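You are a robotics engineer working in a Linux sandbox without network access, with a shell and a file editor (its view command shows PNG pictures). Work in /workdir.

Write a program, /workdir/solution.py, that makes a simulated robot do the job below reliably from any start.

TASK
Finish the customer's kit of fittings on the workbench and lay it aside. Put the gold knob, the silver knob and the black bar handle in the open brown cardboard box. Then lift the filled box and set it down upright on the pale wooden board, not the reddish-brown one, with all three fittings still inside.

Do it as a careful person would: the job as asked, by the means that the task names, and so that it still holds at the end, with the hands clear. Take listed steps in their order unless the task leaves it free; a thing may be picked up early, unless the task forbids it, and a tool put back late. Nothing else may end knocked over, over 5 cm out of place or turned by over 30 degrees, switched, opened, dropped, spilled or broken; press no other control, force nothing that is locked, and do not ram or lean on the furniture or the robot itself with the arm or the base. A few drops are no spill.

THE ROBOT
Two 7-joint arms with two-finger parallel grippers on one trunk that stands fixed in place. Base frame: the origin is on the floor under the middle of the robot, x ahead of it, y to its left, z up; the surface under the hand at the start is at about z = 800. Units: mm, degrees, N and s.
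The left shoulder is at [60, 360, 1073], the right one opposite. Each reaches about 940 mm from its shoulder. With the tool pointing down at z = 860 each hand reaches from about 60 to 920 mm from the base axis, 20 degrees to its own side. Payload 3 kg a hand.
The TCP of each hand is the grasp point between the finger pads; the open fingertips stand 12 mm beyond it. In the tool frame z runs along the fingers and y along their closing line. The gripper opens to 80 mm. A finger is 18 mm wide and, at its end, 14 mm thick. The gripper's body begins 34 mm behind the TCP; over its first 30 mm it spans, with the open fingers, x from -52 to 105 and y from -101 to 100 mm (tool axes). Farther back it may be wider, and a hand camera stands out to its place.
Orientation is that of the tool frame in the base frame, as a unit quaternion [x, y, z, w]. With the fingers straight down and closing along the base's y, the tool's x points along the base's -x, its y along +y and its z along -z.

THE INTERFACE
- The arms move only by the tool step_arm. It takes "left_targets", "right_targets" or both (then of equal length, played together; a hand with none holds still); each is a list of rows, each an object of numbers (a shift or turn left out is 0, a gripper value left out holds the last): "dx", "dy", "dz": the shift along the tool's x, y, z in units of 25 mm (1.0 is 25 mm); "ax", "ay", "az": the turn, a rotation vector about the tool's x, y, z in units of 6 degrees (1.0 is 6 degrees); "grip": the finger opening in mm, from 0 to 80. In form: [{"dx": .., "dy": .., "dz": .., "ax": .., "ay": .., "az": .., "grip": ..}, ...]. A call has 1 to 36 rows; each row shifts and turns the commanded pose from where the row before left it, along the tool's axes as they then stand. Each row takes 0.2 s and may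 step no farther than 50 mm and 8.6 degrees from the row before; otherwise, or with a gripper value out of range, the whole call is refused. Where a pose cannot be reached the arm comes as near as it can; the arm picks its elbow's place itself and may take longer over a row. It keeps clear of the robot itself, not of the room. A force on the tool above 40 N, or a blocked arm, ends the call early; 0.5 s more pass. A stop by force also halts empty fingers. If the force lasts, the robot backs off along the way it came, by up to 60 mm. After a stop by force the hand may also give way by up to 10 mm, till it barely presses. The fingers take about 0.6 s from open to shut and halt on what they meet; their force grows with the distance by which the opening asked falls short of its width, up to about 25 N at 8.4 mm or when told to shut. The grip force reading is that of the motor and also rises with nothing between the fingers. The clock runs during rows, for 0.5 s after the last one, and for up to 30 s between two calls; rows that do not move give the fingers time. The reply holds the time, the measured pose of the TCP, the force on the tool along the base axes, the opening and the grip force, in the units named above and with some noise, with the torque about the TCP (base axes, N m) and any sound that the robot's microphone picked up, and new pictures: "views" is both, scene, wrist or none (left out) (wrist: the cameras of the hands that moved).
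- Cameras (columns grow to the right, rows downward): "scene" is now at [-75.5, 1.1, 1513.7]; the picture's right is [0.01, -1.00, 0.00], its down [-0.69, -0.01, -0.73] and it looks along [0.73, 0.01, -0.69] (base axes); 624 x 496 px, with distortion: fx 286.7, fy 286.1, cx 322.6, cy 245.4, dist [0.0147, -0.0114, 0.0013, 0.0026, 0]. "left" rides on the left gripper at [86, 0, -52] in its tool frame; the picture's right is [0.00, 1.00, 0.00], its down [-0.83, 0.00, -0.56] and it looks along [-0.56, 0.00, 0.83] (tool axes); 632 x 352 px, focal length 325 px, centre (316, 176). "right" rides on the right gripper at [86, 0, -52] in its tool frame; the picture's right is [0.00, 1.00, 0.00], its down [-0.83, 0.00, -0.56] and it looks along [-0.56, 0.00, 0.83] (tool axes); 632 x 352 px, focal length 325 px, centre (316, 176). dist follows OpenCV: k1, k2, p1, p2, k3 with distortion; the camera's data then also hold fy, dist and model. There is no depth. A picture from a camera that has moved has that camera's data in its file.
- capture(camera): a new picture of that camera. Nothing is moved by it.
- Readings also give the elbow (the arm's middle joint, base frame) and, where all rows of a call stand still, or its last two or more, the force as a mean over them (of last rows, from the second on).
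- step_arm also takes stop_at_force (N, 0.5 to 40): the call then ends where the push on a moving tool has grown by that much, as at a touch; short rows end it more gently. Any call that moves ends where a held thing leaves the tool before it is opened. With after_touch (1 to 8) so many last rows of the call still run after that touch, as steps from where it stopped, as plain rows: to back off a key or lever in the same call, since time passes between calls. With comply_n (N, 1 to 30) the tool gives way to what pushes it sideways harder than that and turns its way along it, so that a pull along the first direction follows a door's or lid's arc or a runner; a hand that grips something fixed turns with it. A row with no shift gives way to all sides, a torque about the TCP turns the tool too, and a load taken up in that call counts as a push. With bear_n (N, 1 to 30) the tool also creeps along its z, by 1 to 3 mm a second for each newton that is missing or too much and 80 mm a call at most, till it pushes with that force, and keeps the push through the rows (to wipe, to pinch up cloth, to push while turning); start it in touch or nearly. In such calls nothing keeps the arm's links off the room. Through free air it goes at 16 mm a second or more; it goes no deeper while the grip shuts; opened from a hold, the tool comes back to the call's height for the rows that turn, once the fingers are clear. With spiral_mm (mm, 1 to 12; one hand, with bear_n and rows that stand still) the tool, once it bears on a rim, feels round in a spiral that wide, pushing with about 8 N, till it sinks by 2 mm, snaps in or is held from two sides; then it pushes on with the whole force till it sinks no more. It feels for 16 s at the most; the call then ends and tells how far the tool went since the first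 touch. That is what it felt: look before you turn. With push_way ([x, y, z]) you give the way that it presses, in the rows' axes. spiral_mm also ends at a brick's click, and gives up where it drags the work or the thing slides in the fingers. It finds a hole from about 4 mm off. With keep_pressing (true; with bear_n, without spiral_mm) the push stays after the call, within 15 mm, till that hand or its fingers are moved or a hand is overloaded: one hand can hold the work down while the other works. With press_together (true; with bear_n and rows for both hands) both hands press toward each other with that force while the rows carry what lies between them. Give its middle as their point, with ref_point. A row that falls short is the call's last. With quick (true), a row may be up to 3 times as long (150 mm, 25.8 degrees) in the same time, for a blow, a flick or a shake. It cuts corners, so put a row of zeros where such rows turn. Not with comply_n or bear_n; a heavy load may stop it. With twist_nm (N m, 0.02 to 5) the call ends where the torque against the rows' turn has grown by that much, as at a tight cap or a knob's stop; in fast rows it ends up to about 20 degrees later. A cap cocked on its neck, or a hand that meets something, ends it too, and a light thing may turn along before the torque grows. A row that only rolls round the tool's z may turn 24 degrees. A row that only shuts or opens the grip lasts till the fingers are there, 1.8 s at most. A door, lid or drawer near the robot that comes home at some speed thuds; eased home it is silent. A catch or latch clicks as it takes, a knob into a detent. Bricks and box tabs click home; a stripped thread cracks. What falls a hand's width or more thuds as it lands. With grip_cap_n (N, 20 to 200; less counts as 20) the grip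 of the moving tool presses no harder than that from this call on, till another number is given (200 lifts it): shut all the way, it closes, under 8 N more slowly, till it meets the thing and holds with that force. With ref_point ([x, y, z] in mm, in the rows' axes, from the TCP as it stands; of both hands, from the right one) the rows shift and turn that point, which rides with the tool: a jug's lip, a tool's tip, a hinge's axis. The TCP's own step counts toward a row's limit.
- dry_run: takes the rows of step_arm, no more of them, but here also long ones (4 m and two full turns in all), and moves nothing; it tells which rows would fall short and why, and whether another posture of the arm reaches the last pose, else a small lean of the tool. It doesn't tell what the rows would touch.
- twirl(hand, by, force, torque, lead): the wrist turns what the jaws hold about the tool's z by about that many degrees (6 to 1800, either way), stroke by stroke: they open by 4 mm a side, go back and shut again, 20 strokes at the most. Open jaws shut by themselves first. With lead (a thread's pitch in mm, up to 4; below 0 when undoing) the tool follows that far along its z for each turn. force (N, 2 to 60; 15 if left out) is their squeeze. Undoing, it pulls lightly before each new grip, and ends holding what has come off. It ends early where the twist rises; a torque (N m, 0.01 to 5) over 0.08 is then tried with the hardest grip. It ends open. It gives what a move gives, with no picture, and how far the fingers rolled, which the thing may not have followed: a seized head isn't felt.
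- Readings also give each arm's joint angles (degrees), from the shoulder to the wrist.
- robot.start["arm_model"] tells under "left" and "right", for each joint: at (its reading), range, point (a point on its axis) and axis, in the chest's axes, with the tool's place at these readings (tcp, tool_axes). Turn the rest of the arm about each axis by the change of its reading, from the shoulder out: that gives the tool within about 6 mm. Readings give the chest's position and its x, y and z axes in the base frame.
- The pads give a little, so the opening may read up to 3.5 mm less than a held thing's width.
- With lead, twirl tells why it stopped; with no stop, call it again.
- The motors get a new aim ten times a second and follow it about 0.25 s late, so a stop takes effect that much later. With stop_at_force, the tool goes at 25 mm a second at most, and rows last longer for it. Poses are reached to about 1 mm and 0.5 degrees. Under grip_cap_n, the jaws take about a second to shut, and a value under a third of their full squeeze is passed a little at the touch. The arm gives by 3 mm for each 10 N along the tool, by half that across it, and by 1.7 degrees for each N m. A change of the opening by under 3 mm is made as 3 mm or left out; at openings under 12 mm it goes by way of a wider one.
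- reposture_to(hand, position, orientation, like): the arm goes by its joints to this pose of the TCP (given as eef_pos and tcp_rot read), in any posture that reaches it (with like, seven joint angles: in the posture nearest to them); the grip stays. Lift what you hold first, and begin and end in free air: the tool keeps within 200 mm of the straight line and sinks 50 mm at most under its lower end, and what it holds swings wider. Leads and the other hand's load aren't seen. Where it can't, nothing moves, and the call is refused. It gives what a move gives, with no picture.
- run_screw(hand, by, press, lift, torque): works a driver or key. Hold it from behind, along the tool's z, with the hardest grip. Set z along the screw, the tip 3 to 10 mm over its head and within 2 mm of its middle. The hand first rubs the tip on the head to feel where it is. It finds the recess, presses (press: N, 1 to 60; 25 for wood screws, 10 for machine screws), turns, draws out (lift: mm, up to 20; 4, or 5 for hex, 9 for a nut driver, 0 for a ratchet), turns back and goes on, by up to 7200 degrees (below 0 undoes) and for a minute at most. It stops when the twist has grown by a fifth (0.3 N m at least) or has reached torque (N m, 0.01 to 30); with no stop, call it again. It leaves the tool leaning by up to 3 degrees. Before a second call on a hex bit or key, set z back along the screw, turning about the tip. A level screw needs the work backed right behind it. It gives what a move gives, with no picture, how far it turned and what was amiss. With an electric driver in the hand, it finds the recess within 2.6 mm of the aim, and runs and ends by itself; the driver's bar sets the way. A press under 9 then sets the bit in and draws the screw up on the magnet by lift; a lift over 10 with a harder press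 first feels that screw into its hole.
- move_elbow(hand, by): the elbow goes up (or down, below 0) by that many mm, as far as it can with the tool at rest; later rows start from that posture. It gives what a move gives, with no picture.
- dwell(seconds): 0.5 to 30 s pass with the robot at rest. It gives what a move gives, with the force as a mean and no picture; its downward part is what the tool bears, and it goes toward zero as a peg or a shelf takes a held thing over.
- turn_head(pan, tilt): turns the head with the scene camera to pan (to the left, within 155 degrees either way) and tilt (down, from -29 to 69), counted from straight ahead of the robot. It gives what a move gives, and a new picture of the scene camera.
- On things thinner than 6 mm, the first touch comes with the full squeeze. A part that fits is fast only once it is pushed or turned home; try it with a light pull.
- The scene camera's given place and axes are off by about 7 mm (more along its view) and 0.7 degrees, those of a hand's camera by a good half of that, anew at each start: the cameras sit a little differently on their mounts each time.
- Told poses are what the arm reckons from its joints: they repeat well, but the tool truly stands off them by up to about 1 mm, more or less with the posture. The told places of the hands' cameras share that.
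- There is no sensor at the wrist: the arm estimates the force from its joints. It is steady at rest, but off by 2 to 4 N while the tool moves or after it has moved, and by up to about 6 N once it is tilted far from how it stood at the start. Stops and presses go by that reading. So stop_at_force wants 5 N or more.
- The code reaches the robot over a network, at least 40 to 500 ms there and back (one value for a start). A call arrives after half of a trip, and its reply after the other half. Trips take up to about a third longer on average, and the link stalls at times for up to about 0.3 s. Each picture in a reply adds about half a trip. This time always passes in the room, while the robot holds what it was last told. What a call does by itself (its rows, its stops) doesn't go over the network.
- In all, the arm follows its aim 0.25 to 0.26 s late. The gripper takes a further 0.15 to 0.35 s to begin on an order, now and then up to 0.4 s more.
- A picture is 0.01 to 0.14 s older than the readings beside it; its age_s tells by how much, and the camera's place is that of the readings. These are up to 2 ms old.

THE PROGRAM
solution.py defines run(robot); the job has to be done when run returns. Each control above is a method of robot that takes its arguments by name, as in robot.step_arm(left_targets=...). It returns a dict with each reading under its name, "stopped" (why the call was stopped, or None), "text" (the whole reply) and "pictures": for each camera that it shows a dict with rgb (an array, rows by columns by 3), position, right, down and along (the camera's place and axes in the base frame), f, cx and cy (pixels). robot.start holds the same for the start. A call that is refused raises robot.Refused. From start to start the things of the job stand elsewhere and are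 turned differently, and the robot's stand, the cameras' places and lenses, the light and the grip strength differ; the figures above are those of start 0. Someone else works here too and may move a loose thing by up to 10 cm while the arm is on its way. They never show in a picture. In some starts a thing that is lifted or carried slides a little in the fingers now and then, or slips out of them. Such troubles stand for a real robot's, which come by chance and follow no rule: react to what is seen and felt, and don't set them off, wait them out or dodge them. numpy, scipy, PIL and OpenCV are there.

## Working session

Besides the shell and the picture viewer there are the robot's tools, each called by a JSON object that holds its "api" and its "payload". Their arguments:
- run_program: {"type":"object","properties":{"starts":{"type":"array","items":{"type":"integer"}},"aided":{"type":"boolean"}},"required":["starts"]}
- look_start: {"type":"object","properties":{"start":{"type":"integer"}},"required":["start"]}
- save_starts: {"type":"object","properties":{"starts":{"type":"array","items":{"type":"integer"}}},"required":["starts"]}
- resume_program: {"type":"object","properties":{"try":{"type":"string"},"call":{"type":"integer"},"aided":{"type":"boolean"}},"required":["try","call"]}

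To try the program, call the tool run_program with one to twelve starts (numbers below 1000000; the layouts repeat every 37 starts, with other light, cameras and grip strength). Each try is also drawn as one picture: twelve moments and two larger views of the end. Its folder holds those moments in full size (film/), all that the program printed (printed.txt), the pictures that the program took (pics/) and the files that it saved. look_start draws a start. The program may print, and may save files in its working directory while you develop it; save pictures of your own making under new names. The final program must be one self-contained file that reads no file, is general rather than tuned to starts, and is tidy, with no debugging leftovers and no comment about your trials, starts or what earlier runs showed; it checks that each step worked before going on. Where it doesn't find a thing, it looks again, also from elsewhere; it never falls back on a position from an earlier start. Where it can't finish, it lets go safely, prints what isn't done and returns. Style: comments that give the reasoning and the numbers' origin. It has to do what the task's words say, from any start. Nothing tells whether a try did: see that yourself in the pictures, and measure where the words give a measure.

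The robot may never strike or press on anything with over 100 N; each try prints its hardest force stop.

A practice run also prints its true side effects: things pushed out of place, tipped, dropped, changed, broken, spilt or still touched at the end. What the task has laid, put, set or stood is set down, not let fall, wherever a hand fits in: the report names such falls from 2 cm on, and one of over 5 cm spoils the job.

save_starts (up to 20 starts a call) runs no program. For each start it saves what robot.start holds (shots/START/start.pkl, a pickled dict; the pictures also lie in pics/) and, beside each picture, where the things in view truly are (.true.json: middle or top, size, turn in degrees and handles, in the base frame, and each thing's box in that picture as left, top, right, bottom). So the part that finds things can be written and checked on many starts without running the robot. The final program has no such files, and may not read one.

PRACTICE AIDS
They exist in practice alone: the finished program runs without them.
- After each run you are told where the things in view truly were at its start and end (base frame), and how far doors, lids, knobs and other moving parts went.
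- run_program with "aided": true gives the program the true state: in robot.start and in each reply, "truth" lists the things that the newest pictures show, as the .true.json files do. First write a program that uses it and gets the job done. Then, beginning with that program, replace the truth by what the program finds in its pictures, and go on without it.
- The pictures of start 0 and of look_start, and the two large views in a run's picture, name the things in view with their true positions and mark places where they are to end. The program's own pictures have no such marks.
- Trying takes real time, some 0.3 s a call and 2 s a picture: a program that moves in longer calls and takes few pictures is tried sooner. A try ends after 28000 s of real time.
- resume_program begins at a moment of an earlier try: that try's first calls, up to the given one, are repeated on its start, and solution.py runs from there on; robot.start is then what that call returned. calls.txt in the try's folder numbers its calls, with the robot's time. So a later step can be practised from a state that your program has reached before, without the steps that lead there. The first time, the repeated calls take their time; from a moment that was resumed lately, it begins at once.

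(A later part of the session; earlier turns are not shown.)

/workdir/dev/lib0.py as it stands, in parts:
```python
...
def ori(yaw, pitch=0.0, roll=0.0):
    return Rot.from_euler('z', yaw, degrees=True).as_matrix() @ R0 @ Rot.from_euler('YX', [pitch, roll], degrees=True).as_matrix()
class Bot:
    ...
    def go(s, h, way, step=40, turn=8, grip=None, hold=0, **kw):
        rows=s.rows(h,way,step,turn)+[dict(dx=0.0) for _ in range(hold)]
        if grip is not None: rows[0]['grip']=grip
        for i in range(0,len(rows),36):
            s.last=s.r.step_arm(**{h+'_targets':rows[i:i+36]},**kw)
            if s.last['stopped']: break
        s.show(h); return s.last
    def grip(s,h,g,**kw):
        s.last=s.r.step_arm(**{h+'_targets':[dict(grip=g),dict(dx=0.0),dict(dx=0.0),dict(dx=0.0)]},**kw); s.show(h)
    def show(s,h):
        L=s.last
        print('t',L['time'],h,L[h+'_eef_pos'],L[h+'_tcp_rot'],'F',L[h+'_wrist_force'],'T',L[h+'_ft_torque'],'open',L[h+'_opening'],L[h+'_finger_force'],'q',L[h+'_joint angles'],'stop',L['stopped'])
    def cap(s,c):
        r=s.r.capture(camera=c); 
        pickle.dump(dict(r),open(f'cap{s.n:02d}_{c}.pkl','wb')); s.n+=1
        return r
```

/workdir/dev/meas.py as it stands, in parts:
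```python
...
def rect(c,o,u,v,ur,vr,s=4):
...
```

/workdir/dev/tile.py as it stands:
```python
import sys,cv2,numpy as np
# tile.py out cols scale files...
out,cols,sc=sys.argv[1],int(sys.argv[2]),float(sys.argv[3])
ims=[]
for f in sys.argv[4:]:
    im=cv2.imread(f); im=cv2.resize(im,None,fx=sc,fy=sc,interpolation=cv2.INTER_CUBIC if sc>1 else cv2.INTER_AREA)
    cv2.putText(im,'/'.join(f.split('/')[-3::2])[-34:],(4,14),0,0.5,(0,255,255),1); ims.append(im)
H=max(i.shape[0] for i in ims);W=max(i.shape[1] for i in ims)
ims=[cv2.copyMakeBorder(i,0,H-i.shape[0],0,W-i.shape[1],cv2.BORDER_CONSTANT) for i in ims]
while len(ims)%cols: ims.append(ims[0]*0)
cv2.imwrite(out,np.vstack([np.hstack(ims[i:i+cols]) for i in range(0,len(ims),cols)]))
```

{"api": "run_program", "payload": {"starts": [0], "aided": true}}

```text
start 0: the program ran to its end; ended at 108 s after 70 calls; force stops 5, the hardest at 57 N; side effects: none; picture: runs/004_start0/film.png
truly, at the start (base frame, mm): cabinet knob middle [564.0, 309.0, 813.0], turned 116.0 degrees; open order box middle [660.0, -10.0, 840.0], turned -180.0 degrees; bar handle middle [645.0, 186.0, 806.0], turned -78.0 degrees; cabinet knob middle [562.0, -324.0, 813.0], turned 147.0 degrees; pale shelf blank middle [836.0, -249.0, 806.0], turned -173.0 degrees; small wax tin middle [790.0, 210.0, 812.0], turned 0.0 degrees; cotton rag middle [686.0, 365.0, 815.0], its own corners [[620.0, 289.0, 805.0], [595.0, 349.0, 801.0], [768.0, 388.0, 802.0], [772.0, 304.0, 801.0]], 30% lying open; try square middle [940.0, 246.0, 808.0], turned 100.0 degrees; steel parts tray middle [900.0, 20.0, 811.0], turned -180.0 degrees
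truly, at the end (base frame, mm): cabinet knob middle [635.0, -41.0, 813.0], turned 125.0 degrees; open order box middle [680.0, 97.0, 840.0], turned 178.0 degrees; bar handle middle [629.0, 269.0, 806.0], turned -62.0 degrees; cabinet knob middle [564.0, -321.0, 813.0], turned 147.0 degrees; pale shelf blank middle [836.0, -249.0, 806.0], turned -173.0 degrees; cotton rag middle [686.0, 366.0, 815.0], its own corners [[621.0, 330.0, 801.0], [593.0, 354.0, 801.0], [768.0, 388.0, 802.0], [772.0, 304.0, 801.0]], 29% lying open; small wax tin middle [795.0, 239.0, 812.0], turned 10.0 degrees; moisture meter middle [996.0, -600.0, 813.0], turned 90.0 degrees; moisture meter button middle [1020.0, -600.0, 833.0], slid to -0.0 (shut 0.0, open 4.0); carpenter pencil middle [1033.0, -90.0, 804.0], turned 105.0 degrees; plywood drawer front middle [1150.0, -270.0, 806.0], turned 174.0 degrees; steel parts tray middle [900.0, 20.0, 811.0], turned -180.0 degrees
truly, parts that move: moisture meter button slides from 0 (shut) to 4 (open) mm: -0 at the start, -0 to -0 on the way, -0 at the end
, -0.003, 0.001] F [-0.3, -1.5, -1.9] T [0.21, -0.01, 0.05] open 0.0 19.8 q [16.7, 27.9, 6.9, 103.5, -4.6, 48.8, 25.9] stop None
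    cabinet knob [635.0, -41.0, 813.0] 125.0 0 [800.0, 826.0]
    open order box [680.0, 97.0, 840.0] 178.0 0 [800.0, 880.0]
    bar handle [629.0, 269.0, 806.0] -62.0 0 [800.0, 812.0]
    cabinet knob [564.0, -321.0, 813.0] 147.0 0 [800.0, 826.0]
t 93.0 right [660.2, -107.7, 915.9] [0.001, 1.0, -0.003, 0.001] F [-0.4, -1.7, -1.9] T [0.24, -0.01, 0.06] open 0.0 19.7 q [16.7, 27.9, 6.9, 103.5, -4.6, 48.8, 25.9] stop None
    cabinet knob [635.0, -41.0, 813.0] 125.0 0 [800.0, 826.0]
    open order box [680.0, 97.0, 840.0] 178.0 0 [800.0, 880.0]
    bar handle [629.0, 269.0, 806.0] -62.0 0 [800.0, 812.0]
    cabinet knob [564.0, -321.0, 813.0] 147.0 0 [800.0, 826.0]
t 98.0 right [847.7, -346.1, 914.6] [-0.059, 0.998, 0.004, 0.001] F [0.1, -1.1, -0.5] T [0.08, -0.05, 0.09] open 0.0 19.7 q [-1.0, 57.2, 3.7, 52.9, -2.9, 69.9, -4.9] stop None
    cabinet knob [635.0, -41.0, 813.0] 125.0 0 [800.0, 826.0]
    open order box [680.0, 97.0, 840.0] 178.0 0 [800.0, 880.0]
    bar handle [629.0, 269.0, 806.0] -62.0 0 [800.0, 812.0]
    cabinet knob [564.0, -321.0, 813.0] 147.0 0 [800.0, 826.0]
t 102.9 right [847.8, -345.7, 859.2] [-0.059, 0.998, -0.001, -0.003] F [1.1, 1.4, 0.8] T [-0.12, 0.1, 0.02] open 0.0 19.3 q [-0.6, 61.9, 3.3, 52.4, -3.3, 66.2, -4.6] stop None
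    cabinet knob [635.0, -41.0, 813.0] 125.0 0 [800.0, 826.0]
    open order box [680.0, 97.0, 840.0] 178.0 0 [800.0, 880.0]
    bar handle [629.0, 269.0, 806.0] -62.0 0 [800.0, 812.0]
    cabinet knob [564.0, -321.0, 813.0] 147.0 0 [800.0, 826.0]
t 104.8 right [847.9, -345.8, 859.3] [-0.064, 0.998, -0.001, -0.004] F [0.0, 0.9, 0.3] T [-0.11, -0.01, 0.1] open 30.0 0.1 q [-0.7, 61.9, 3.3, 52.4, -3.3, 66.2, -5.1] stop None
    cabinet knob [635.0, -41.0, 813.0] 125.0 0 [800.0, 826.0]
    open order box [680.0, 97.0, 840.0] 178.0 0 [800.0, 880.0]
    bar handle [629.0, 269.0, 806.0] -62.0 0 [800.0, 812.0]
    cabinet knob [564.0, -321.0, 813.0] 147.0 0 [800.0, 826.0]
t 107.5 right [799.4, -345.7, 1000.0] [-0.059, 0.998, -0.001, 0.001] F [1.0, -0.8, -1.7] T [0.11, 0.14, 0.11] open 30.0 0.1 q [-1.4, 39.1, 3.7, 71.8, -2.6, 69.1, -4.4] stop None
    cabinet knob [635.0, -41.0, 813.0] 125.0 0 [800.0, 826.0]
    open order box [680.0, 97.0, 840.0] 178.0 0 [800.0, 880.0]
    bar handle [629.0, 269.0, 806.0] -62.0 0 [800.0, 812.0]
    cabinet knob [564.0, -321.0, 813.0] 147.0 0 [800.0, 826.0]
```

```bash
cd /workdir; sed -E 's/ q \[[^]]*\]//' runs/004_start0/printed.txt | grep -v '^   ' | cut -c1-190 | head -75; grep '^   ' runs/004_start0/printed.txt | head -12
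```

```text
t 2.6 right [519.9, -250.3, 840.5] [0.0, 1.0, 0.0, -0.001] F [2.2, -1.0, -1.4] T [0.09, 0.37, 0.15] open 20.4 0.1 stop None
t 5.4 right [520.5, -250.4, 812.7] [0.0, 1.0, 0.0, -0.001] F [-0.6, 0.3, -0.1] T [0.12, 0.0, -0.03] open 20.4 0.0 stop stopped in row 12 (right hand): the force on the tool passed its limit 
time: 5.4
left_eef_pos: [655.0, 193.6, 1116.8]
left_tcp_rot: [0.0, 1.0, 0.0, 0.0]
left_wrist_force: [0.2, 0.0, 0.2]
left_ft_torque: [-0.04, -0.17, 0.03]
left_opening: 80.0
left_finger_force: 0.1
left_joint angles: [11.6, 10.7, 4.4, 98.0, -0.9, 71.4, 16.2]
left_elbow: [194.9, 325.9, 1368.0]
right_eef_pos: [520.5, -250.4, 812.7]
right_tcp_rot: [0.0, 1.0, 0.0, -0.001]
right_wrist_force: [-0.6, 0.3, -0.1]
right_ft_torque: [0.12, 0.0, -0.03]
right_opening: 20.4
right_finger_force: 0.0
right_joint angles: [10.4, 17.4, 2.6, 142.0, -2.1, 20.8, 14.9]
right_elbow: [228.9, -325.0, 1350.0]
right joints allow a turn about the tool's z of: [150.0, -270.0]
chest position: [-0.1, 0.0, 1072.9]
chest axes: [[1.0, 0.0, 0.0], [0.0, 1.0, 0.0], [0.0, 0.0, 1.0]]
head pan, tilt: [0.8, 43.4]
stops so far: 1, the hardest at 40 N
stopped in row 12 (right hand): the force on the tool passed its limit at 40 N (the readings are from after the stop); the commanded pose is now the measured one
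t 6.6 right [520.6, -250.4, 812.8] [0.0, 1.0, 0.0, -0.001] F [-0.7, 0.3, 0.0] T [0.12, -0.01, -0.04] open 20.4 0.0 stop None
t 8.2 right [519.8, -250.0, 879.6] [0.0, 1.0, 0.0, -0.001] F [0.3, -1.1, -1.3] T [0.0, 0.03, -0.12] open 40.4 0.0 stop None
t 11.8 right [561.5, -324.3, 879.6] [-0.706, 0.708, 0.001, 0.0] F [1.1, -0.1, -1.3] T [0.14, 0.08, 0.09] open 40.4 0.0 stop None
t 13.6 right [562.6, -323.7, 824.2] [0.708, -0.706, 0.002, -0.003] F [0.8, -1.8, -0.2] T [0.23, 0.04, 0.14] open 40.4 0.1 stop None
t 15.8 right [562.5, -323.7, 824.1] [0.708, -0.706, 0.002, -0.003] F [0.9, -1.7, -0.1] T [0.22, 0.04, 0.12] open 24.0 24.8 stop None
t 18.3 right [561.8, -323.4, 919.7] [0.708, -0.706, -0.001, 0.001] F [-0.4, -0.8, -0.9] T [0.09, 0.01, -0.1] open 24.0 24.8 stop None
t 19.6 right [586.7, -258.8, 919.9] [0.707, -0.707, 0.002, 0.003] F [1.4, -0.8, -1.0] T [0.33, 0.02, -0.02] open 0.0 18.6 stop stopped in row 2 (right hand): the held thing left the tool; th
t 22.6 right [654.8, -76.9, 868.3] [0.708, -0.706, 0.0, 0.003] F [2.0, -0.9, -0.5] T [0.16, 0.18, 0.17] open 0.0 18.1 stop stopped in row 12 (right hand): the force on the tool passed its li
t 26.1 right [662.9, -61.4, 862.9] [0.707, -0.707, 0.001, 0.001] F [0.9, -1.2, -0.6] T [0.0, 0.15, 0.04] open 0.0 17.6 stop stopped in row 15 (right hand): the force on the tool changed by a
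t 28.0 right [663.0, -61.4, 862.8] [0.707, -0.707, 0.001, 0.001] F [1.0, -1.2, -0.6] T [0.0, 0.16, 0.04] open 40.0 0.1 stop None
t 29.9 right [689.7, 20.4, 949.7] [0.707, -0.707, 0.002, 0.002] F [0.2, -1.6, -1.4] T [0.36, 0.07, -0.09] open 40.0 0.0 stop None
t 33.4 right [519.7, -351.3, 998.5] [0.002, 1.0, 0.002, 0.0] F [0.5, 0.4, 0.0] T [0.07, 0.21, 0.03] open 40.0 0.1 stop None
t 37.0 left [564.0, 308.6, 880.9] [0.708, 0.706, -0.001, -0.001] F [-0.1, 0.7, 0.9] T [0.04, -0.13, 0.04] open 50.0 0.1 stop None
t 39.0 left [566.9, 309.0, 823.1] [0.708, 0.706, 0.013, 0.011] F [-1.9, -0.4, 20.2] T [0.27, -0.71, 0.1] open 49.6 0.0 stop None
t 40.8 left [568.2, 309.3, 823.6] [0.706, 0.708, 0.011, 0.011] F [2.8, -0.5, 20.2] T [0.46, -0.52, 0.11] open 23.6 25.0 stop None
t 43.3 left [562.4, 308.8, 909.8] [0.706, 0.708, -0.01, -0.01] F [-0.4, -1.4, -1.3] T [0.29, -0.02, 0.1] open 22.8 25.1 stop None
t 46.5 left [633.9, -40.5, 920.6] [0.71, 0.704, 0.0, -0.002] F [1.7, -0.9, 0.1] T [0.07, -0.03, -0.07] open 20.8 24.8 stop None
t 48.5 left [635.1, -40.4, 834.5] [0.706, 0.708, 0.0, 0.004] F [0.8, -0.9, 0.2] T [0.05, 0.14, 0.12] open 20.8 24.8 stop None
t 50.3 left [635.2, -40.5, 828.5] [0.706, 0.708, -0.001, 0.003] F [0.3, -0.1, 0.2] T [-0.04, 0.05, 0.19] open 20.8 24.7 stop stopped in row 6 (left hand): the force on the tool changed by as
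t 52.2 left [635.2, -40.5, 828.5] [0.706, 0.708, 0.0, 0.004] F [0.3, -0.1, 0.2] T [-0.04, 0.07, 0.21] open 44.8 0.0 stop None
t 54.2 left [635.3, -40.1, 950.2] [0.707, 0.708, 0.0, -0.001] F [0.3, -1.4, 0.9] T [0.14, -0.12, -0.01] open 44.8 0.0 stop None
t 58.0 left [625.0, 247.1, 951.1] [-0.104, 0.995, 0.001, -0.002] F [0.6, -3.1, 0.5] T [0.35, -0.14, 0.0] open 29.6 0.0 stop None
t 60.7 left [627.6, 244.4, 842.2] [-0.094, 0.995, -0.034, 0.007] F [-2.4, -2.5, -0.8] T [0.23, -0.44, -0.02] open 29.6 0.1 stop stopped in row 11 (left hand): the force on the tool passed it
t 61.4 left [628.6, 247.0, 842.8] [-0.097, 0.995, -0.028, 0.008] F [-0.6, -2.7, 0.2] T [0.36, -0.25, -0.03] open 3.2 0.0 stop stopped in row 1 (left hand): the force on the tool passed its l
t 64.0 left [625.1, 246.9, 923.7] [-0.105, 0.994, 0.0, -0.001] F [0.4, -1.0, -0.5] T [0.16, -0.1, 0.15] open 30.0 0.0 stop None
t 68.0 left [681.3, -34.4, 923.7] [0.708, 0.707, 0.002, 0.001] F [-1.1, -0.3, 0.6] T [-0.01, -0.24, 0.08] open 30.0 0.1 stop None
t 69.9 left [682.2, -13.1, 923.9] [0.705, 0.704, 0.062, -0.061] F [-0.3, -1.6, 1.3] T [0.33, -0.14, -0.11] open 30.0 0.1 stop None
t 71.6 left [682.5, -4.4, 923.9] [0.706, 0.708, 0.001, -0.001] F [0.1, -2.4, -0.4] T [0.34, -0.12, 0.07] open 30.0 0.1 stop None
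t 72.8 left [681.2, -6.3, 892.1] [0.706, 0.708, 0.001, -0.001] F [-0.6, -1.3, 2.0] T [0.15, -0.14, 0.08] open 30.0 0.1 stop stopped in row 4 (left hand): the force on the tool passed its lim
t 74.2 left [681.0, -6.3, 892.0] [0.706, 0.708, 0.001, -0.001] F [-1.8, -1.1, 3.7] T [0.2, -0.1, 0.08] open 30.0 0.1 stop None
t 78.3 left [500.0, 350.2, 999.6] [0.0, 1.0, 0.001, -0.001] F [-0.4, -1.6, 0.1] T [0.26, -0.19, -0.04] open 30.0 0.0 stop None
t 81.3 right [660.2, -108.2, 919.5] [0.002, 1.0, 0.002, -0.001] F [1.0, -0.6, 0.7] T [-0.02, 0.05, 0.01] open 30.0 0.0 stop None
t 83.8 right [660.2, -108.8, 855.9] [-0.003, 1.0, -0.003, 0.0] F [-0.3, 0.3, -0.3] T [-0.04, 0.03, 0.06] open 30.0 0.1 stop None
t 85.7 right [660.2, -108.8, 855.9] [-0.003, 1.0, -0.003, 0.0] F [-0.4, 0.3, -0.2] T [-0.07, 0.0, 0.08] open 0.0 19.5 stop None
t 89.2 right [660.2, -107.6, 915.9] [0.001, 1.0, -0.003, 0.001] F [-0.3, -1.5, -1.9] T [0.21, -0.01, 0.05] open 0.0 19.8 stop None
t 93.0 right [660.2, -107.7, 915.9] [0.001, 1.0, -0.003, 0.001] F [-0.4, -1.7, -1.9] T [0.24, -0.01, 0.06] open 0.0 19.7 stop None
t 98.0 right [847.7, -346.1, 914.6] [-0.059, 0.998, 0.004, 0.001] F [0.1, -1.1, -0.5] T [0.08, -0.05, 0.09] open 0.0 19.7 stop None
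t 102.9 right [847.8, -345.7, 859.2] [-0.059, 0.998, -0.001, -0.003] F [1.1, 1.4, 0.8] T [-0.12, 0.1, 0.02] open 0.0 19.3 stop None
t 104.8 right [847.9, -345.8, 859.3] [-0.064, 0.998, -0.001, -0.004] F [0.0, 0.9, 0.3] T [-0.11, -0.01, 0.1] open 30.0 0.1 stop None
t 107.5 right [799.4, -345.7, 1000.0] [-0.059, 0.998, -0.001, 0.001] F [1.0, -0.8, -1.7] T [0.11, 0.14, 0.11] open 30.0 0.1 stop None
    cabinet knob [564.0, 309.0, 813.0] 116.0 0 [800.0, 826.0]
    open order box [660.0, -10.0, 840.0] -180.0 0 [800.0, 880.0]
    bar handle [645.0, 186.0, 806.0] -78.0 0 [800.0, 812.0]
    cabinet knob [562.0, -324.0, 909.0] 147.0 0 [895.0, 922.0]
    cabinet knob [564.0, 309.0, 813.0] 116.0 0 [800.0, 826.0]
    open order box [672.0, 50.0, 840.0] -180.0 0 [800.0, 880.0]
    bar handle [642.0, 222.0, 806.0] -70.0 0 [800.0, 812.0]
    cabinet knob [564.0, -321.0, 813.0] 147.0 0 [800.0, 826.0]
    cabinet knob [564.0, 309.0, 813.0] 116.0 0 [800.0, 826.0]
    open order box [672.0, 50.0, 840.0] -180.0 0 [800.0, 880.0]
    bar handle [642.0, 222.0, 806.0] -70.0 0 [800.0, 812.0]
    cabinet knob [564.0, -321.0, 813.0] 147.0 0 [800.0, 826.0]
```

View /workdir/runs/004_start0/film.png

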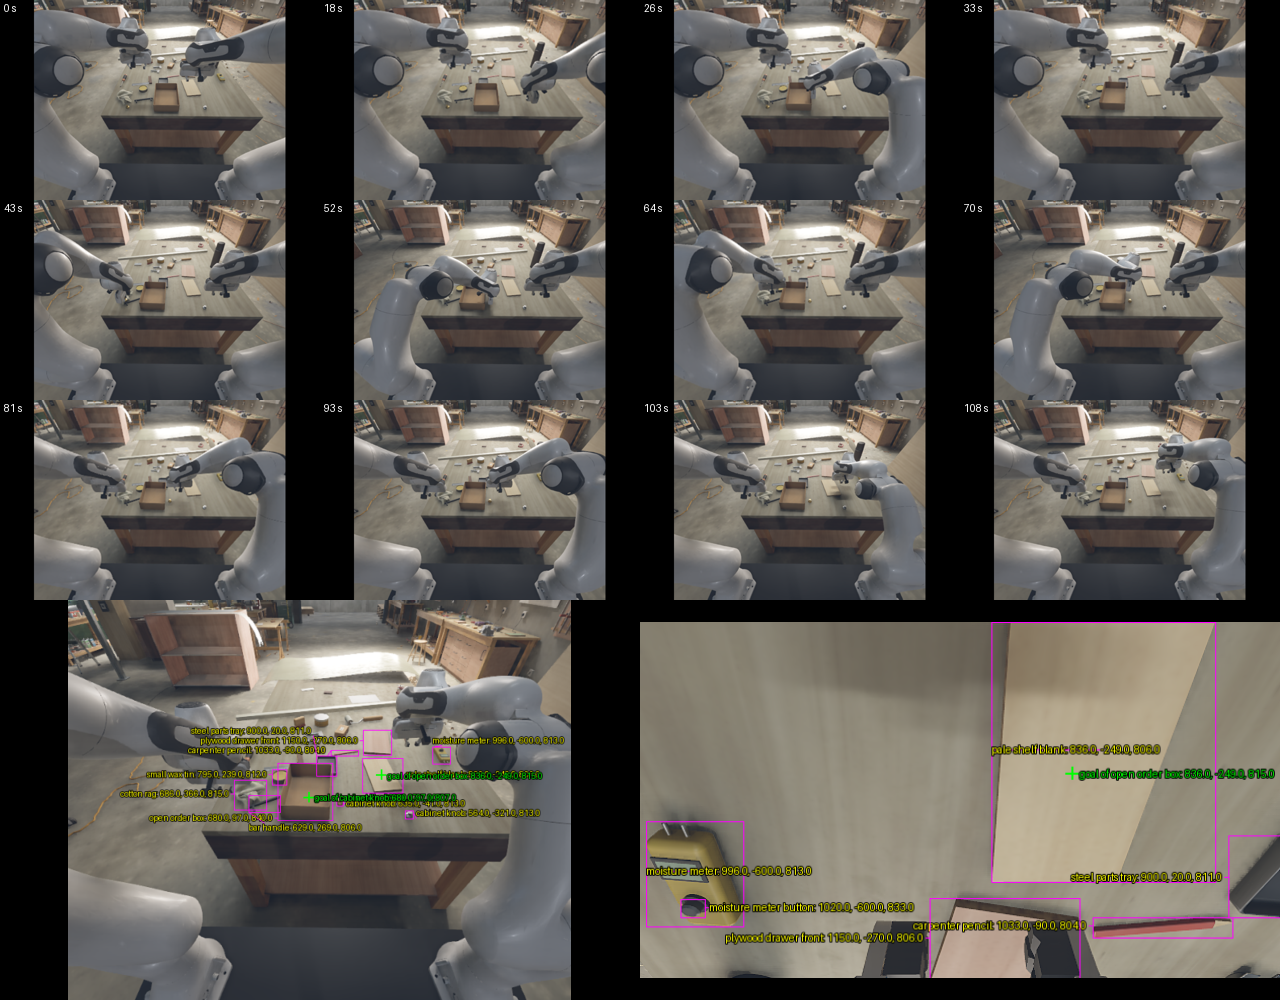

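```bash
cd /workdir; grep -n 'stop stopped' runs/004_start0/printed.txt | sed 's/.*stop stopped/stopped/' ; cat > dev/e3.py <<'E'
def tr(b,names=('knob',)):
    r=b.r.capture(camera='scene'); out=[]
    for t in r['truth']:
        if any(n in t['name'] for n in names): print('   ',t['name'],t['centre'],t['yaw'],t['tilt'],t['foot_top_z']); out.append(t)
    return out
def knob(b):
    return np.array(min(tr(b),key=lambda t:t['centre'][1])['centre'])
def run(robot):
    b=Bot(robot)
    k=knob(b)
    b.go('right',[([k[0]+10,k[1],900],ori(0,-30))],hold=3,grip=80)
    b.go('right',[([k[0]+25,k[1],870],ori(0,-45))],hold=3); b.cap('right')
    b.go('right',[([k[0],k[1],880],ori(0))],hold=3,grip=45)
    for z in (834,830,827,824,821,818,816,814):
        k=knob(b)
        b.go('right',[([k[0],k[1],z],ori(0))],step=8,hold=3)
        b.grip('right',0)
        b.go('right',[([k[0],k[1],z+10],ori(0))],step=5,hold=1)
        b.go('right',[([k[0]+40,k[1],z+10],ori(0)),([k[0],k[1],z+10],ori(0)),([k[0],k[1]-40,z+10],ori(0)),([k[0],k[1],z+10],ori(0))],step=40,hold=10)
        tr(b)
        b.go('right',[([k[0],k[1],z+1],ori(0))],step=5,hold=1)
        b.grip('right',45)
E
cat dev/lib0.py dev/e3.py > solution.py
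```

```text
stopped in row 12 (right hand): the force on the tool passed its limit at 40 N (the readings are from after the stop); the commanded pose is now the measured one
stopped in row 2 (right hand): the held thing left the tool; the commanded pose is now the measured one
stopped in row 12 (right hand): the force on the tool passed its limit at 40 N (the readings are from after the stop); the commanded pose is now the measured one
stopped in row 15 (right hand): the force on the tool changed by as much as was asked; the commanded pose now lies on the row's line, as far along as the tool got
stopped in row 6 (left hand): the force on the tool changed by as much as was asked; the commanded pose now lies on the row's line, as far along as the tool got
stopped in row 11 (left hand): the force on the tool passed its limit at 57 N (the readings are from after the stop); the commanded pose is now the measured one
stopped in row 1 (left hand): the force on the tool passed its limit at 40 N (the readings are from after the stop); the commanded pose is now the measured one
stopped in row 4 (left hand): the force on the tool passed its limit at 40 N (the readings are from after the stop); the commanded pose is now the measured one
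```

{"api": "run_program", "payload": {"starts": [7], "aided": true}}

```text
start 7: the program ran to its end; ended at 109 s after 69 calls; force stops 0; side effects: none; picture: runs/005_start7/film.png
truly, at the start (base frame, mm): cabinet knob middle [607.0, 288.0, 813.0], turned 163.0 degrees; open order box middle [710.0, 40.0, 840.0], turned -180.0 degrees; bar handle middle [743.0, 248.0, 806.0], turned -93.0 degrees; cabinet knob middle [615.0, -292.0, 813.0], turned -35.0 degrees; pale shelf blank middle [845.0, -285.0, 806.0], turned 125.0 degrees; cotton rag middle [736.0, 415.0, 815.0], its own corners [[670.0, 339.0, 805.0], [645.0, 399.0, 801.0], [818.0, 438.0, 802.0], [822.0, 354.0, 801.0]], 30% lying open; small wax tin middle [840.0, 260.0, 812.0], turned 0.0 degrees
truly, at the end (base frame, mm): cabinet knob middle [607.0, 288.0, 813.0], turned 163.0 degrees; open order box middle [710.0, 40.0, 840.0], turned -180.0 degrees; bar handle middle [743.0, 248.0, 806.0], turned -93.0 degrees; cabinet knob middle [614.0, -290.0, 813.0], turned -36.0 degrees; pale shelf blank middle [845.0, -285.0, 806.0], turned 125.0 degrees; cotton rag middle [736.0, 415.0, 815.0], its own corners [[670.0, 339.0, 805.0], [645.0, 399.0, 801.0], [818.0, 438.0, 802.0], [822.0, 354.0, 801.0]], 30% lying open; small wax tin middle [840.0, 260.0, 812.0], turned 0.0 degrees
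, -290.0, 813.0] -36.0 0 [800.0, 826.0]
t 85.8 right [613.7, -289.4, 815.8] [0.003, 1.0, 0.001, 0.002] F [-0.1, 0.4, 1.3] T [-0.26, 0.11, 0.0] open 45.0 0.0 q [6.5, 26.2, 0.7, 125.3, -0.6, 28.3, 7.9] stop None
t 87.9 right [613.7, -289.4, 815.7] [0.003, 1.0, 0.001, 0.002] F [-0.2, 0.2, 1.3] T [-0.26, 0.11, 0.0] open 27.0 22.8 q [6.5, 26.2, 0.7, 125.3, -0.6, 28.3, 7.9] stop None
t 89.4 right [614.3, -290.3, 826.1] [-0.002, 1.0, -0.003, 0.002] F [-2.2, 0.3, -2.1] T [-0.11, 0.0, -0.07] open 27.0 23.1 q [6.7, 24.8, 0.4, 125.3, -1.2, 29.7, 8.0] stop None
t 93.0 right [613.2, -290.1, 825.9] [0.003, 1.0, 0.002, -0.003] F [-0.4, 0.3, -0.3] T [-0.22, -0.01, -0.03] open 27.0 22.7 q [6.2, 24.8, 0.9, 125.3, -0.3, 30.1, 7.6] stop None
    cabinet knob [607.0, 288.0, 813.0] 163.0 0 [800.0, 826.0]
    cabinet knob [614.0, -290.0, 823.0] -36.0 0 [810.0, 836.0]
t 94.6 right [614.0, -290.3, 817.3] [-0.002, 1.0, 0.001, 0.001] F [-1.5, 0.9, 0.8] T [-0.24, -0.07, -0.08] open 27.0 22.8 q [6.3, 26.0, 0.8, 125.2, -0.6, 28.6, 7.4] stop None
t 96.5 right [614.0, -290.3, 817.3] [-0.002, 1.0, 0.001, 0.001] F [-1.5, 1.0, 1.4] T [-0.25, -0.08, -0.06] open 45.0 0.1 q [6.3, 26.0, 0.8, 125.2, -0.6, 28.6, 7.4] stop None
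    cabinet knob [607.0, 288.0, 813.0] 163.0 0 [800.0, 826.0]
    cabinet knob [615.0, -290.0, 813.0] -36.0 0 [800.0, 826.0]
t 98.4 right [615.3, -289.8, 814.2] [0.002, 1.0, -0.002, 0.0] F [-1.3, 1.0, 0.1] T [-0.31, -0.04, 0.01] open 45.0 0.1 q [6.7, 26.6, 0.5, 124.8, -1.0, 28.6, 8.2] stop None
t 100.3 right [615.3, -289.8, 814.1] [0.002, 1.0, -0.002, 0.0] F [-1.3, 1.1, 0.2] T [-0.32, -0.03, 0.01] open 28.0 23.0 q [6.7, 26.6, 0.5, 124.8, -1.0, 28.6, 8.2] stop None
t 101.6 right [615.0, -290.1, 823.8] [-0.003, 1.0, -0.002, 0.001] F [-1.0, 1.2, -1.8] T [-0.15, 0.05, -0.19] open 28.0 23.5 q [6.6, 25.3, 0.6, 125.1, -1.0, 29.7, 7.7] stop None
t 105.3 right [615.5, -289.8, 823.6] [0.002, 1.0, 0.003, -0.003] F [-0.1, 1.9, -1.4] T [-0.26, 0.22, -0.09] open 28.0 23.4 q [6.1, 25.4, 1.0, 124.8, -0.2, 30.0, 7.3] stop None
    cabinet knob [607.0, 288.0, 813.0] 163.0 0 [800.0, 826.0]
    cabinet knob [615.0, -290.0, 823.0] -36.0 1 [809.0, 836.0]
t 107.0 right [614.6, -289.9, 814.8] [0.002, 1.0, -0.002, 0.002] F [0.3, 1.6, 1.4] T [-0.34, 0.03, -0.02] open 28.0 22.8 q [6.7, 26.4, 0.5, 125.0, -1.0, 28.5, 8.2] stop None
t 108.7 right [614.7, -289.9, 814.9] [0.002, 1.0, -0.002, 0.002] F [0.3, 1.6, 1.8] T [-0.34, 0.04, -0.02] open 45.0 0.1 q [6.7, 26.4, 0.5, 125.0, -1.0, 28.5, 8.2] stop None
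```

```bash
cd /workdir; sed -E 's/ q \[[^]]*\]//; s/ \[[-0-9., ]*\] F .* open/ open/' runs/005_start7/printed.txt | grep -v '607.0, 288' | awk '!(/open 45/ )' | cut -c1-150 | head -60; python3 - <<'E'
import pickle,cv2,numpy as np,sys
sys.path.insert(0,'dev')
from meas import *
c=list(pickle.load(open('runs/005_start7/cap00_right.pkl','rb'))['pictures'].values())[0]
print(c['position'],c['along'])
a=rect(c,[615,-292,800],[0,1,0],[0,0,-1],(-30,30),(-45,15),12)
cv2.imwrite('dev/t.png',np.hstack([a,cv2.resize(c['rgb'][:,:,::-1],None,fx=720/352,fy=720/352)[:,300:1000]]))
E
```

```text
    cabinet knob [615.0, -292.0, 813.0] -35.0 0 [800.0, 826.0]
t 2.7 right [625.0, -292.6, 899.5] open 80.0 0.1 stop None
t 4.9 right [640.4, -291.4, 871.1] open 80.0 0.1 stop None
    cabinet knob [615.0, -292.0, 813.0] -35.0 0 [800.0, 826.0]
t 12.4 right [615.2, -292.4, 834.2] open 17.5 23.2 stop None
t 13.8 right [614.9, -291.5, 843.5] open 17.5 22.8 stop None
t 17.6 right [614.4, -292.5, 843.7] open 17.5 23.3 stop None
    cabinet knob [615.0, -292.0, 823.0] -35.0 1 [809.0, 836.0]
t 19.2 right [615.3, -291.6, 835.7] open 17.5 22.7 stop None
t 21.1 right [615.4, -291.7, 835.6] open 44.5 0.1 stop None
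    cabinet knob [616.0, -292.0, 813.0] -35.0 0 [800.0, 826.0]
t 22.9 right [616.2, -292.1, 829.9] open 44.5 0.0 stop None
t 25.5 right [616.3, -292.1, 829.8] open 19.8 23.0 stop None
t 27.0 right [615.9, -292.1, 840.0] open 19.8 23.3 stop None
t 30.7 right [615.4, -292.4, 840.2] open 19.8 23.0 stop None
    cabinet knob [615.0, -292.0, 823.0] -35.0 0 [810.0, 836.0]
t 32.4 right [616.3, -291.5, 830.9] open 19.8 22.8 stop None
t 34.3 right [616.3, -291.4, 831.0] open 44.8 0.1 stop None
    cabinet knob [616.0, -291.0, 813.0] -35.0 0 [800.0, 826.0]
t 36.2 right [615.9, -291.5, 827.0] open 44.8 0.0 stop None
t 38.1 right [616.0, -291.6, 827.1] open 21.2 23.3 stop None
t 39.4 right [616.5, -290.5, 836.8] open 21.2 23.4 stop None
t 42.9 right [615.6, -291.1, 836.8] open 21.2 22.7 stop None
    cabinet knob [615.0, -291.0, 823.0] -35.0 1 [810.0, 836.0]
t 44.6 right [615.9, -291.1, 828.1] open 21.2 23.0 stop None
    cabinet knob [616.0, -291.0, 813.0] -35.0 0 [800.0, 826.0]
t 50.5 right [616.0, -291.1, 824.1] open 22.8 22.9 stop None
t 51.9 right [616.3, -291.1, 834.0] open 22.8 23.1 stop None
t 55.4 right [615.8, -290.7, 834.0] open 22.8 23.6 stop None
    cabinet knob [615.0, -291.0, 823.0] -35.0 0 [810.0, 836.0]
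t 57.0 right [615.8, -290.7, 824.9] open 22.8 23.0 stop None
t 59.0 right [615.8, -290.7, 825.0] open 44.8 0.0 stop None
    cabinet knob [615.0, -291.0, 813.0] -35.0 0 [800.0, 826.0]
t 60.8 right [615.5, -292.1, 820.5] open 44.8 0.1 stop None
t 62.7 right [615.5, -292.1, 820.5] open 24.5 22.6 stop None
t 64.2 right [615.0, -290.4, 831.5] open 24.5 23.2 stop None
t 68.0 right [614.7, -290.7, 830.5] open 24.5 23.8 stop None
    cabinet knob [615.0, -291.0, 823.0] -36.0 0 [810.0, 836.0]
t 69.6 right [614.6, -291.0, 823.1] open 24.5 23.0 stop None
t 71.3 right [614.7, -291.0, 822.9] open 44.5 0.1 stop None
    cabinet knob [615.0, -290.0, 813.0] -36.0 0 [800.0, 826.0]
t 73.1 right [615.1, -289.6, 817.6] open 44.5 0.2 stop None
t 75.1 right [615.1, -289.7, 817.5] open 26.2 23.3 stop None
t 76.6 right [614.9, -291.0, 828.8] open 26.2 23.0 stop None
t 80.3 right [615.3, -289.3, 827.1] open 26.0 22.9 stop None
    cabinet knob [615.0, -289.0, 823.0] -36.0 1 [809.0, 836.0]
t 82.0 right [615.1, -290.4, 819.2] open 26.0 22.5 stop None
    cabinet knob [614.0, -290.0, 813.0] -36.0 0 [800.0, 826.0]
t 87.9 right [613.7, -289.4, 815.7] open 27.0 22.8 stop None
t 89.4 right [614.3, -290.3, 826.1] open 27.0 23.1 stop None
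t 93.0 right [613.2, -290.1, 825.9] open 27.0 22.7 stop None
    cabinet knob [614.0, -290.0, 823.0] -36.0 0 [810.0, 836.0]
t 94.6 right [614.0, -290.3, 817.3] open 27.0 22.8 stop None
    cabinet knob [615.0, -290.0, 813.0] -36.0 0 [800.0, 826.0]
t 100.3 right [615.3, -289.8, 814.1] open 28.0 23.0 stop None
t 101.6 right [615.0, -290.1, 823.8] open 28.0 23.5 stop None
t 105.3 right [615.5, -289.8, 823.6] open 28.0 23.4 stop None
    cabinet knob [615.0, -290.0, 823.0] -36.0 1 [809.0, 836.0]
t 107.0 right [614.6, -289.9, 814.8] open 28.0 22.8 stop None
[ 542.8 -291.4  845.8] [ 0.9826  0.0036 -0.1858]
```

View /workdir/dev/t.png

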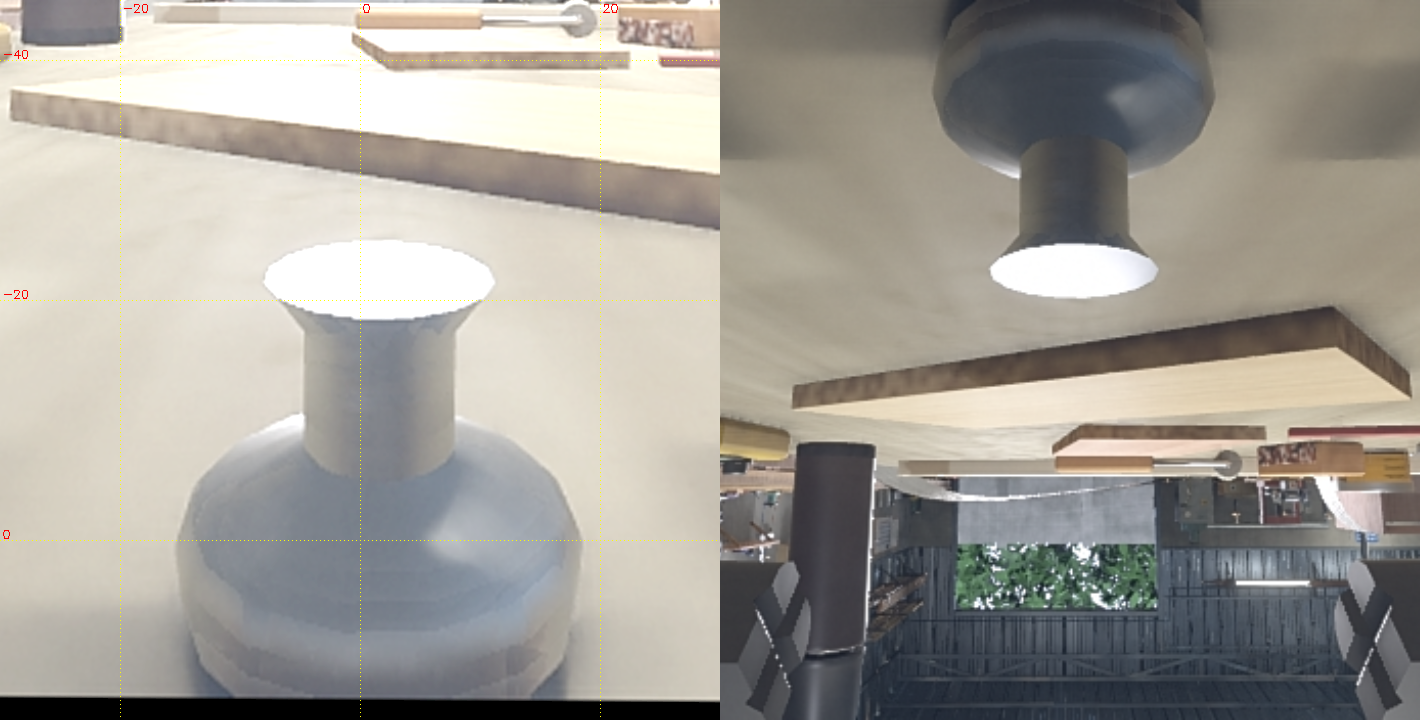

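```bash
cd /workdir; cat > dev/e4.py <<'E'
def tr(b,names=('knob','handle','box')):
    r=b.r.capture(camera='scene'); out=[]
    for t in r['truth']:
        if any(n in t['name'] for n in names): print('   ',t['name'],t['centre'],t['yaw'],t['tilt'],t['foot_top_z']); out.append(t)
    return out
def pp(b,h,g,o,p,o2,op):
    g=np.array(g,float);p=np.array(p,float)
    b.go(h,[([g[0],g[1],930],o)],hold=2,grip=op)
    b.go(h,[(g+[0,0,10],o)],step=20,hold=2)
    b.go(h,[(g,o)],step=4,hold=2)
    b.grip(h,0); b.cap(h)
    b.go(h,[([g[0],g[1],925],o),([p[0],p[1],925],o2)],step=30,hold=2); b.cap(h)
    b.go(h,[(p+[0,0,10],o2)],step=20,hold=2)
    b.go(h,[(p-[0,0,6],o2)],step=1,stop_at_force=5)
    b.grip(h,op); tr(b)
    b.go(h,[([p[0],p[1],960],o2)],step=30,hold=2); b.cap(h)
def run(robot):
    b=Bot(robot)
    pp(b,'right',[615,-292,816.5],ori(90,20),[685,-20,820],ori(90,20),45)
    b.go('right',[([520,-350,1000],ori(0))],hold=2)
    pp(b,'left',[607,288,814],ori(-90),[685,15,818],ori(-90),45)
    pp(b,'left',[755,222,814],ori(-93),[735,13,818],ori(-90),28)
    b.go('left',[([500,350,1000],ori(0))],hold=2)
    for g,o in (([710,-58,856],ori(0)),([572,40,856],ori(90))):
        g=np.array(g,float)
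        b.go('right',[(g+[0,0,70],o)],hold=4,grip=30)
        b.go('right',[(g,o)],step=15,hold=4)
        b.grip('right',0); b.cap('right'); tr(b)
        b.go('right',[(g+[0,0,50],o)],step=8,hold=5); tr(b); b.cap('right')
        b.last=robot.dwell(seconds=3); b.show('right'); tr(b)
        b.go('right',[(g+[0,-100,50],o),(g+[0,0,50],o)],step=20,hold=5); tr(b); b.cap('right')
        b.go('right',[(g+[0,0,10],o)],step=8,hold=3)
        b.go('right',[(g+[0,0,-5],o)],step=1,stop_at_force=6); tr(b)
        b.grip('right',30); tr(b)
        b.go('right',[(g+[0,0,70],o)],hold=2)
E
cat dev/lib0.py dev/e4.py > solution.py
```

```text
(no output)
```

{"api": "run_program", "payload": {"starts": [7], "aided": true}}

```text
start 7: the program ran to its end; ended at 142 s after 79 calls; force stops 0; side effects: none; picture: runs/006_start7/film.png
truly, at the start (base frame, mm): cabinet knob middle [607.0, 288.0, 813.0], turned 163.0 degrees; open order box middle [710.0, 40.0, 840.0], turned -180.0 degrees; bar handle middle [743.0, 248.0, 806.0], turned -93.0 degrees; cabinet knob middle [615.0, -292.0, 813.0], turned -35.0 degrees; pale shelf blank middle [845.0, -285.0, 806.0], turned 125.0 degrees; cotton rag middle [736.0, 415.0, 815.0], its own corners [[670.0, 339.0, 805.0], [645.0, 399.0, 801.0], [818.0, 438.0, 802.0], [822.0, 354.0, 801.0]], 30% lying open; small wax tin middle [840.0, 260.0, 812.0], turned 0.0 degrees
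truly, at the end (base frame, mm): cabinet knob middle [685.0, 15.0, 817.0], turned 163.0 degrees; open order box middle [711.0, 40.0, 840.0], turned -180.0 degrees; bar handle middle [723.0, 38.0, 810.0], turned -90.0 degrees; cabinet knob middle [686.0, -20.0, 817.0], turned -35.0 degrees; pale shelf blank middle [845.0, -285.0, 806.0], turned 125.0 degrees; cotton rag middle [736.0, 415.0, 815.0], its own corners [[670.0, 339.0, 805.0], [645.0, 399.0, 801.0], [818.0, 438.0, 802.0], [822.0, 354.0, 801.0]], 30% lying open; small wax tin middle [840.0, 260.0, 812.0], turned 0.0 degrees; steel parts tray middle [950.0, 70.0, 811.0], turned -180.0 degrees
7, 101.9, -38.2, 55.8, -28.8] stop None
    cabinet knob [683.0, 14.0, 863.0] 163.0 2 [849.0, 876.0]
    open order box [710.0, 39.0, 885.0] 180.0 2 [840.0, 930.0]
    bar handle [721.0, 37.0, 854.0] -90.0 2 [847.0, 861.0]
    cabinet knob [684.0, -20.0, 862.0] -36.0 2 [849.0, 876.0]
t 126.8 right [571.8, 40.0, 905.6] [-0.705, 0.709, 0.0, -0.001] F [-0.6, 1.4, -5.0] T [-0.24, 0.58, -0.23] open 4.5 23.1 q [-5.6, 41.3, 50.7, 101.9, -38.2, 55.8, -28.8] stop None
    cabinet knob [683.0, 14.0, 862.0] 163.0 2 [848.0, 876.0]
    open order box [709.0, 39.0, 884.0] 180.0 2 [839.0, 930.0]
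    bar handle [721.0, 37.0, 854.0] -90.0 2 [847.0, 861.0]
    cabinet knob [684.0, -20.0, 862.0] -36.0 2 [848.0, 876.0]
t 131.1 right [571.9, 39.8, 905.6] [-0.707, 0.707, 0.0, 0.001] F [-0.3, -0.4, -2.5] T [-0.1, 0.47, -0.14] open 4.5 23.1 q [-6.8, 42.1, 52.2, 102.0, -39.8, 56.1, -28.3] stop None
    cabinet knob [683.0, 15.0, 862.0] 163.0 2 [848.0, 876.0]
    open order box [710.0, 40.0, 884.0] -180.0 2 [837.0, 930.0]
    bar handle [721.0, 38.0, 853.0] -90.0 2 [846.0, 861.0]
    cabinet knob [684.0, -20.0, 862.0] -35.0 2 [848.0, 875.0]
t 134.0 right [571.9, 39.5, 866.3] [-0.707, 0.707, -0.001, 0.001] F [-0.6, 1.4, -1.2] T [-0.34, 0.31, 0.09] open 4.5 22.7 q [-4.7, 45.3, 48.9, 102.1, -42.4, 52.7, -26.9] stop None
t 137.8 right [572.3, 40.2, 856.3] [0.708, -0.706, 0.002, 0.001] F [-1.1, 2.0, -1.1] T [-0.37, 0.06, -0.05] open 4.0 23.2 q [-3.8, 46.2, 47.9, 101.8, -43.0, 52.1, -26.6] stop stopped in row 15 (right hand): the force on the tool changed by as much as was asked; the commanded pose now lies on the row's line, as far along as the tool got
    cabinet knob [685.0, 15.0, 817.0] 163.0 0 [804.0, 830.0]
    open order box [711.0, 40.0, 840.0] -180.0 0 [800.0, 880.0]
    bar handle [723.0, 38.0, 810.0] -90.0 0 [804.0, 816.0]
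    cabinet knob [686.0, -20.0, 817.0] -35.0 0 [804.0, 830.0]
t 140.0 right [572.3, 40.3, 856.4] [0.708, -0.706, 0.001, 0.0] F [-1.6, 2.0, 0.6] T [-0.35, -0.1, -0.11] open 30.0 0.0 q [-3.8, 46.2, 47.9, 101.8, -43.0, 52.1, -26.6] stop None
    cabinet knob [685.0, 15.0, 817.0] 163.0 0 [804.0, 830.0]
    open order box [711.0, 40.0, 840.0] -180.0 0 [800.0, 880.0]
    bar handle [723.0, 38.0, 810.0] -90.0 0 [804.0, 816.0]
    cabinet knob [686.0, -20.0, 817.0] -35.0 0 [804.0, 830.0]
t 141.8 right [571.7, 39.9, 925.8] [0.707, -0.707, -0.002, 0.003] F [-1.2, 0.4, -1.4] T [-0.06, 0.0, -0.19] open 30.0 0.1 q [-6.9, 40.0, 52.6, 101.4, -36.9, 57.9, -30.0] stop None
```

```bash
cd /workdir; sed -E 's/ q \[[^]]*\]//; s/\] \[[-0-9., ]*\] F/] F/; s/stopped in.*/STOP/' runs/006_start7/printed.txt | grep -v 'knob\|handle' | sed -n '4,7p;12,15p;20,42p' | cut -c1-150; P=runs/006_start7/pics; ls $P | grep -v scene | grep png | tr '\n' ' '; python3 dev/tile.py dev/t.png 3 0.8 $(ls $P/*.png | grep -v scene | grep -v 000_)
```

```text
t 9.3 right [615.0, -292.1, 815.8] F [-1.2, 0.3, -0.3] T [-0.18, -0.01, 0.03] open 28.5 22.5 stop None
t 14.1 right [685.1, -19.9, 925.3] F [-1.0, 0.5, 0.2] T [-0.18, -0.04, -0.01] open 28.5 23.2 stop None
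t 16.6 right [684.8, -20.3, 829.5] F [-1.7, 1.8, 0.2] T [-0.24, -0.07, -0.12] open 28.5 23.0 stop None
t 20.0 right [685.0, -19.7, 819.9] F [-0.4, 1.4, 1.7] T [-0.2, 0.09, 0.04] open 28.5 23.4 stop STOP
t 31.9 left [607.0, 288.4, 929.1] F [-1.0, -0.2, -1.1] T [0.03, -0.17, 0.18] open 45.0 0.1 stop None
t 34.2 left [607.2, 288.3, 824.8] F [0.6, 1.3, -0.6] T [-0.27, -0.09, 0.0] open 45.0 0.0 stop None
t 35.9 left [607.3, 287.5, 814.2] F [0.4, -0.4, 0.4] T [0.03, -0.15, 0.11] open 45.0 0.1 stop None
t 38.2 left [607.3, 287.5, 814.1] F [0.3, -0.4, 0.3] T [0.05, -0.17, 0.1] open 28.2 22.6 stop None
    open order box [710.0, 40.0, 840.0] -180.0 0 [800.0, 880.0]
t 52.9 left [685.1, 14.7, 960.0] F [-0.1, -0.1, -2.8] T [-0.03, 0.0, 0.13] open 45.2 0.0 stop None
t 55.5 left [755.1, 222.2, 930.0] F [-0.4, 0.6, -1.5] T [-0.12, -0.17, 0.01] open 28.2 0.1 stop None
t 57.9 left [754.6, 222.0, 823.0] F [-0.1, 0.1, -0.7] T [-0.03, -0.11, 0.01] open 28.2 0.0 stop None
t 59.6 left [754.7, 222.4, 814.6] F [0.0, 0.3, 0.3] T [-0.1, -0.08, 0.11] open 28.2 0.1 stop None
t 61.5 left [754.7, 222.4, 814.6] F [0.1, 0.4, 0.4] T [-0.13, -0.09, 0.11] open 9.5 22.9 stop None
t 65.1 left [734.9, 12.7, 924.7] F [-0.9, -0.3, -1.9] T [-0.04, -0.16, -0.08] open 9.5 23.1 stop None
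t 67.6 left [735.4, 12.8, 827.7] F [-0.5, -0.2, -1.8] T [-0.06, -0.07, 0.07] open 9.5 22.5 stop None
t 71.0 left [735.7, 12.8, 818.6] F [0.4, -0.4, -1.5] T [0.04, 0.03, -0.01] open 9.5 23.2 stop STOP
t 73.0 left [735.7, 12.8, 818.6] F [0.6, 0.6, -1.5] T [-0.01, 0.05, 0.02] open 27.5 0.1 stop None
    open order box [710.0, 40.0, 840.0] -180.0 0 [800.0, 880.0]
t 75.6 left [734.7, 13.9, 960.5] F [1.0, 0.5, -1.4] T [-0.16, 0.03, 0.03] open 27.5 0.0 stop None
t 79.5 left [501.3, 351.3, 998.9] F [0.5, 0.0, -1.0] T [0.07, -0.07, -0.05] open 27.5 0.1 stop None
t 82.8 right [709.7, -58.4, 925.5] F [-0.3, 1.1, 0.5] T [-0.29, 0.03, -0.04] open 29.5 0.1 stop None
t 85.3 right [709.9, -57.3, 856.7] F [0.0, 0.2, 0.0] T [-0.2, 0.02, -0.17] open 29.5 0.0 stop None
t 87.4 right [709.9, -57.3, 856.8] F [-0.2, -0.1, 0.3] T [-0.18, 0.13, -0.21] open 4.0 23.1 stop None
    open order box [710.0, 41.0, 840.0] 180.0 0 [800.0, 880.0]
t 91.2 right [709.8, -58.0, 905.7] F [-1.0, 0.5, -5.0] T [-0.43, -0.14, -0.06] open 4.0 22.8 stop None
    open order box [710.0, 40.0, 888.0] 180.0 1 [846.0, 930.0]
t 95.6 right [709.8, -58.0, 905.7] F [-1.1, 0.5, -5.1] T [-0.45, -0.15, -0.05] open 4.0 23.0 stop None
    open order box [710.0, 40.0, 888.0] 180.0 1 [846.0, 930.0]
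t 99.9 right [709.9, -58.2, 905.9] F [-1.8, 0.0, -2.7] T [-0.36, -0.13, -0.07] open 4.0 22.8 stop None
    open order box [710.0, 39.0, 888.0] 180.0 0 [847.0, 929.0]
000_left.png 000_right.png 006_right.png 009_right.png 016_right.png 024_left.png 027_left.png 034_left.png 040_left.png 043_left.png 050_left.png 057_right.png 061_right.png 066_right.png 078_right.png 082_right.png 087_right.png 
```

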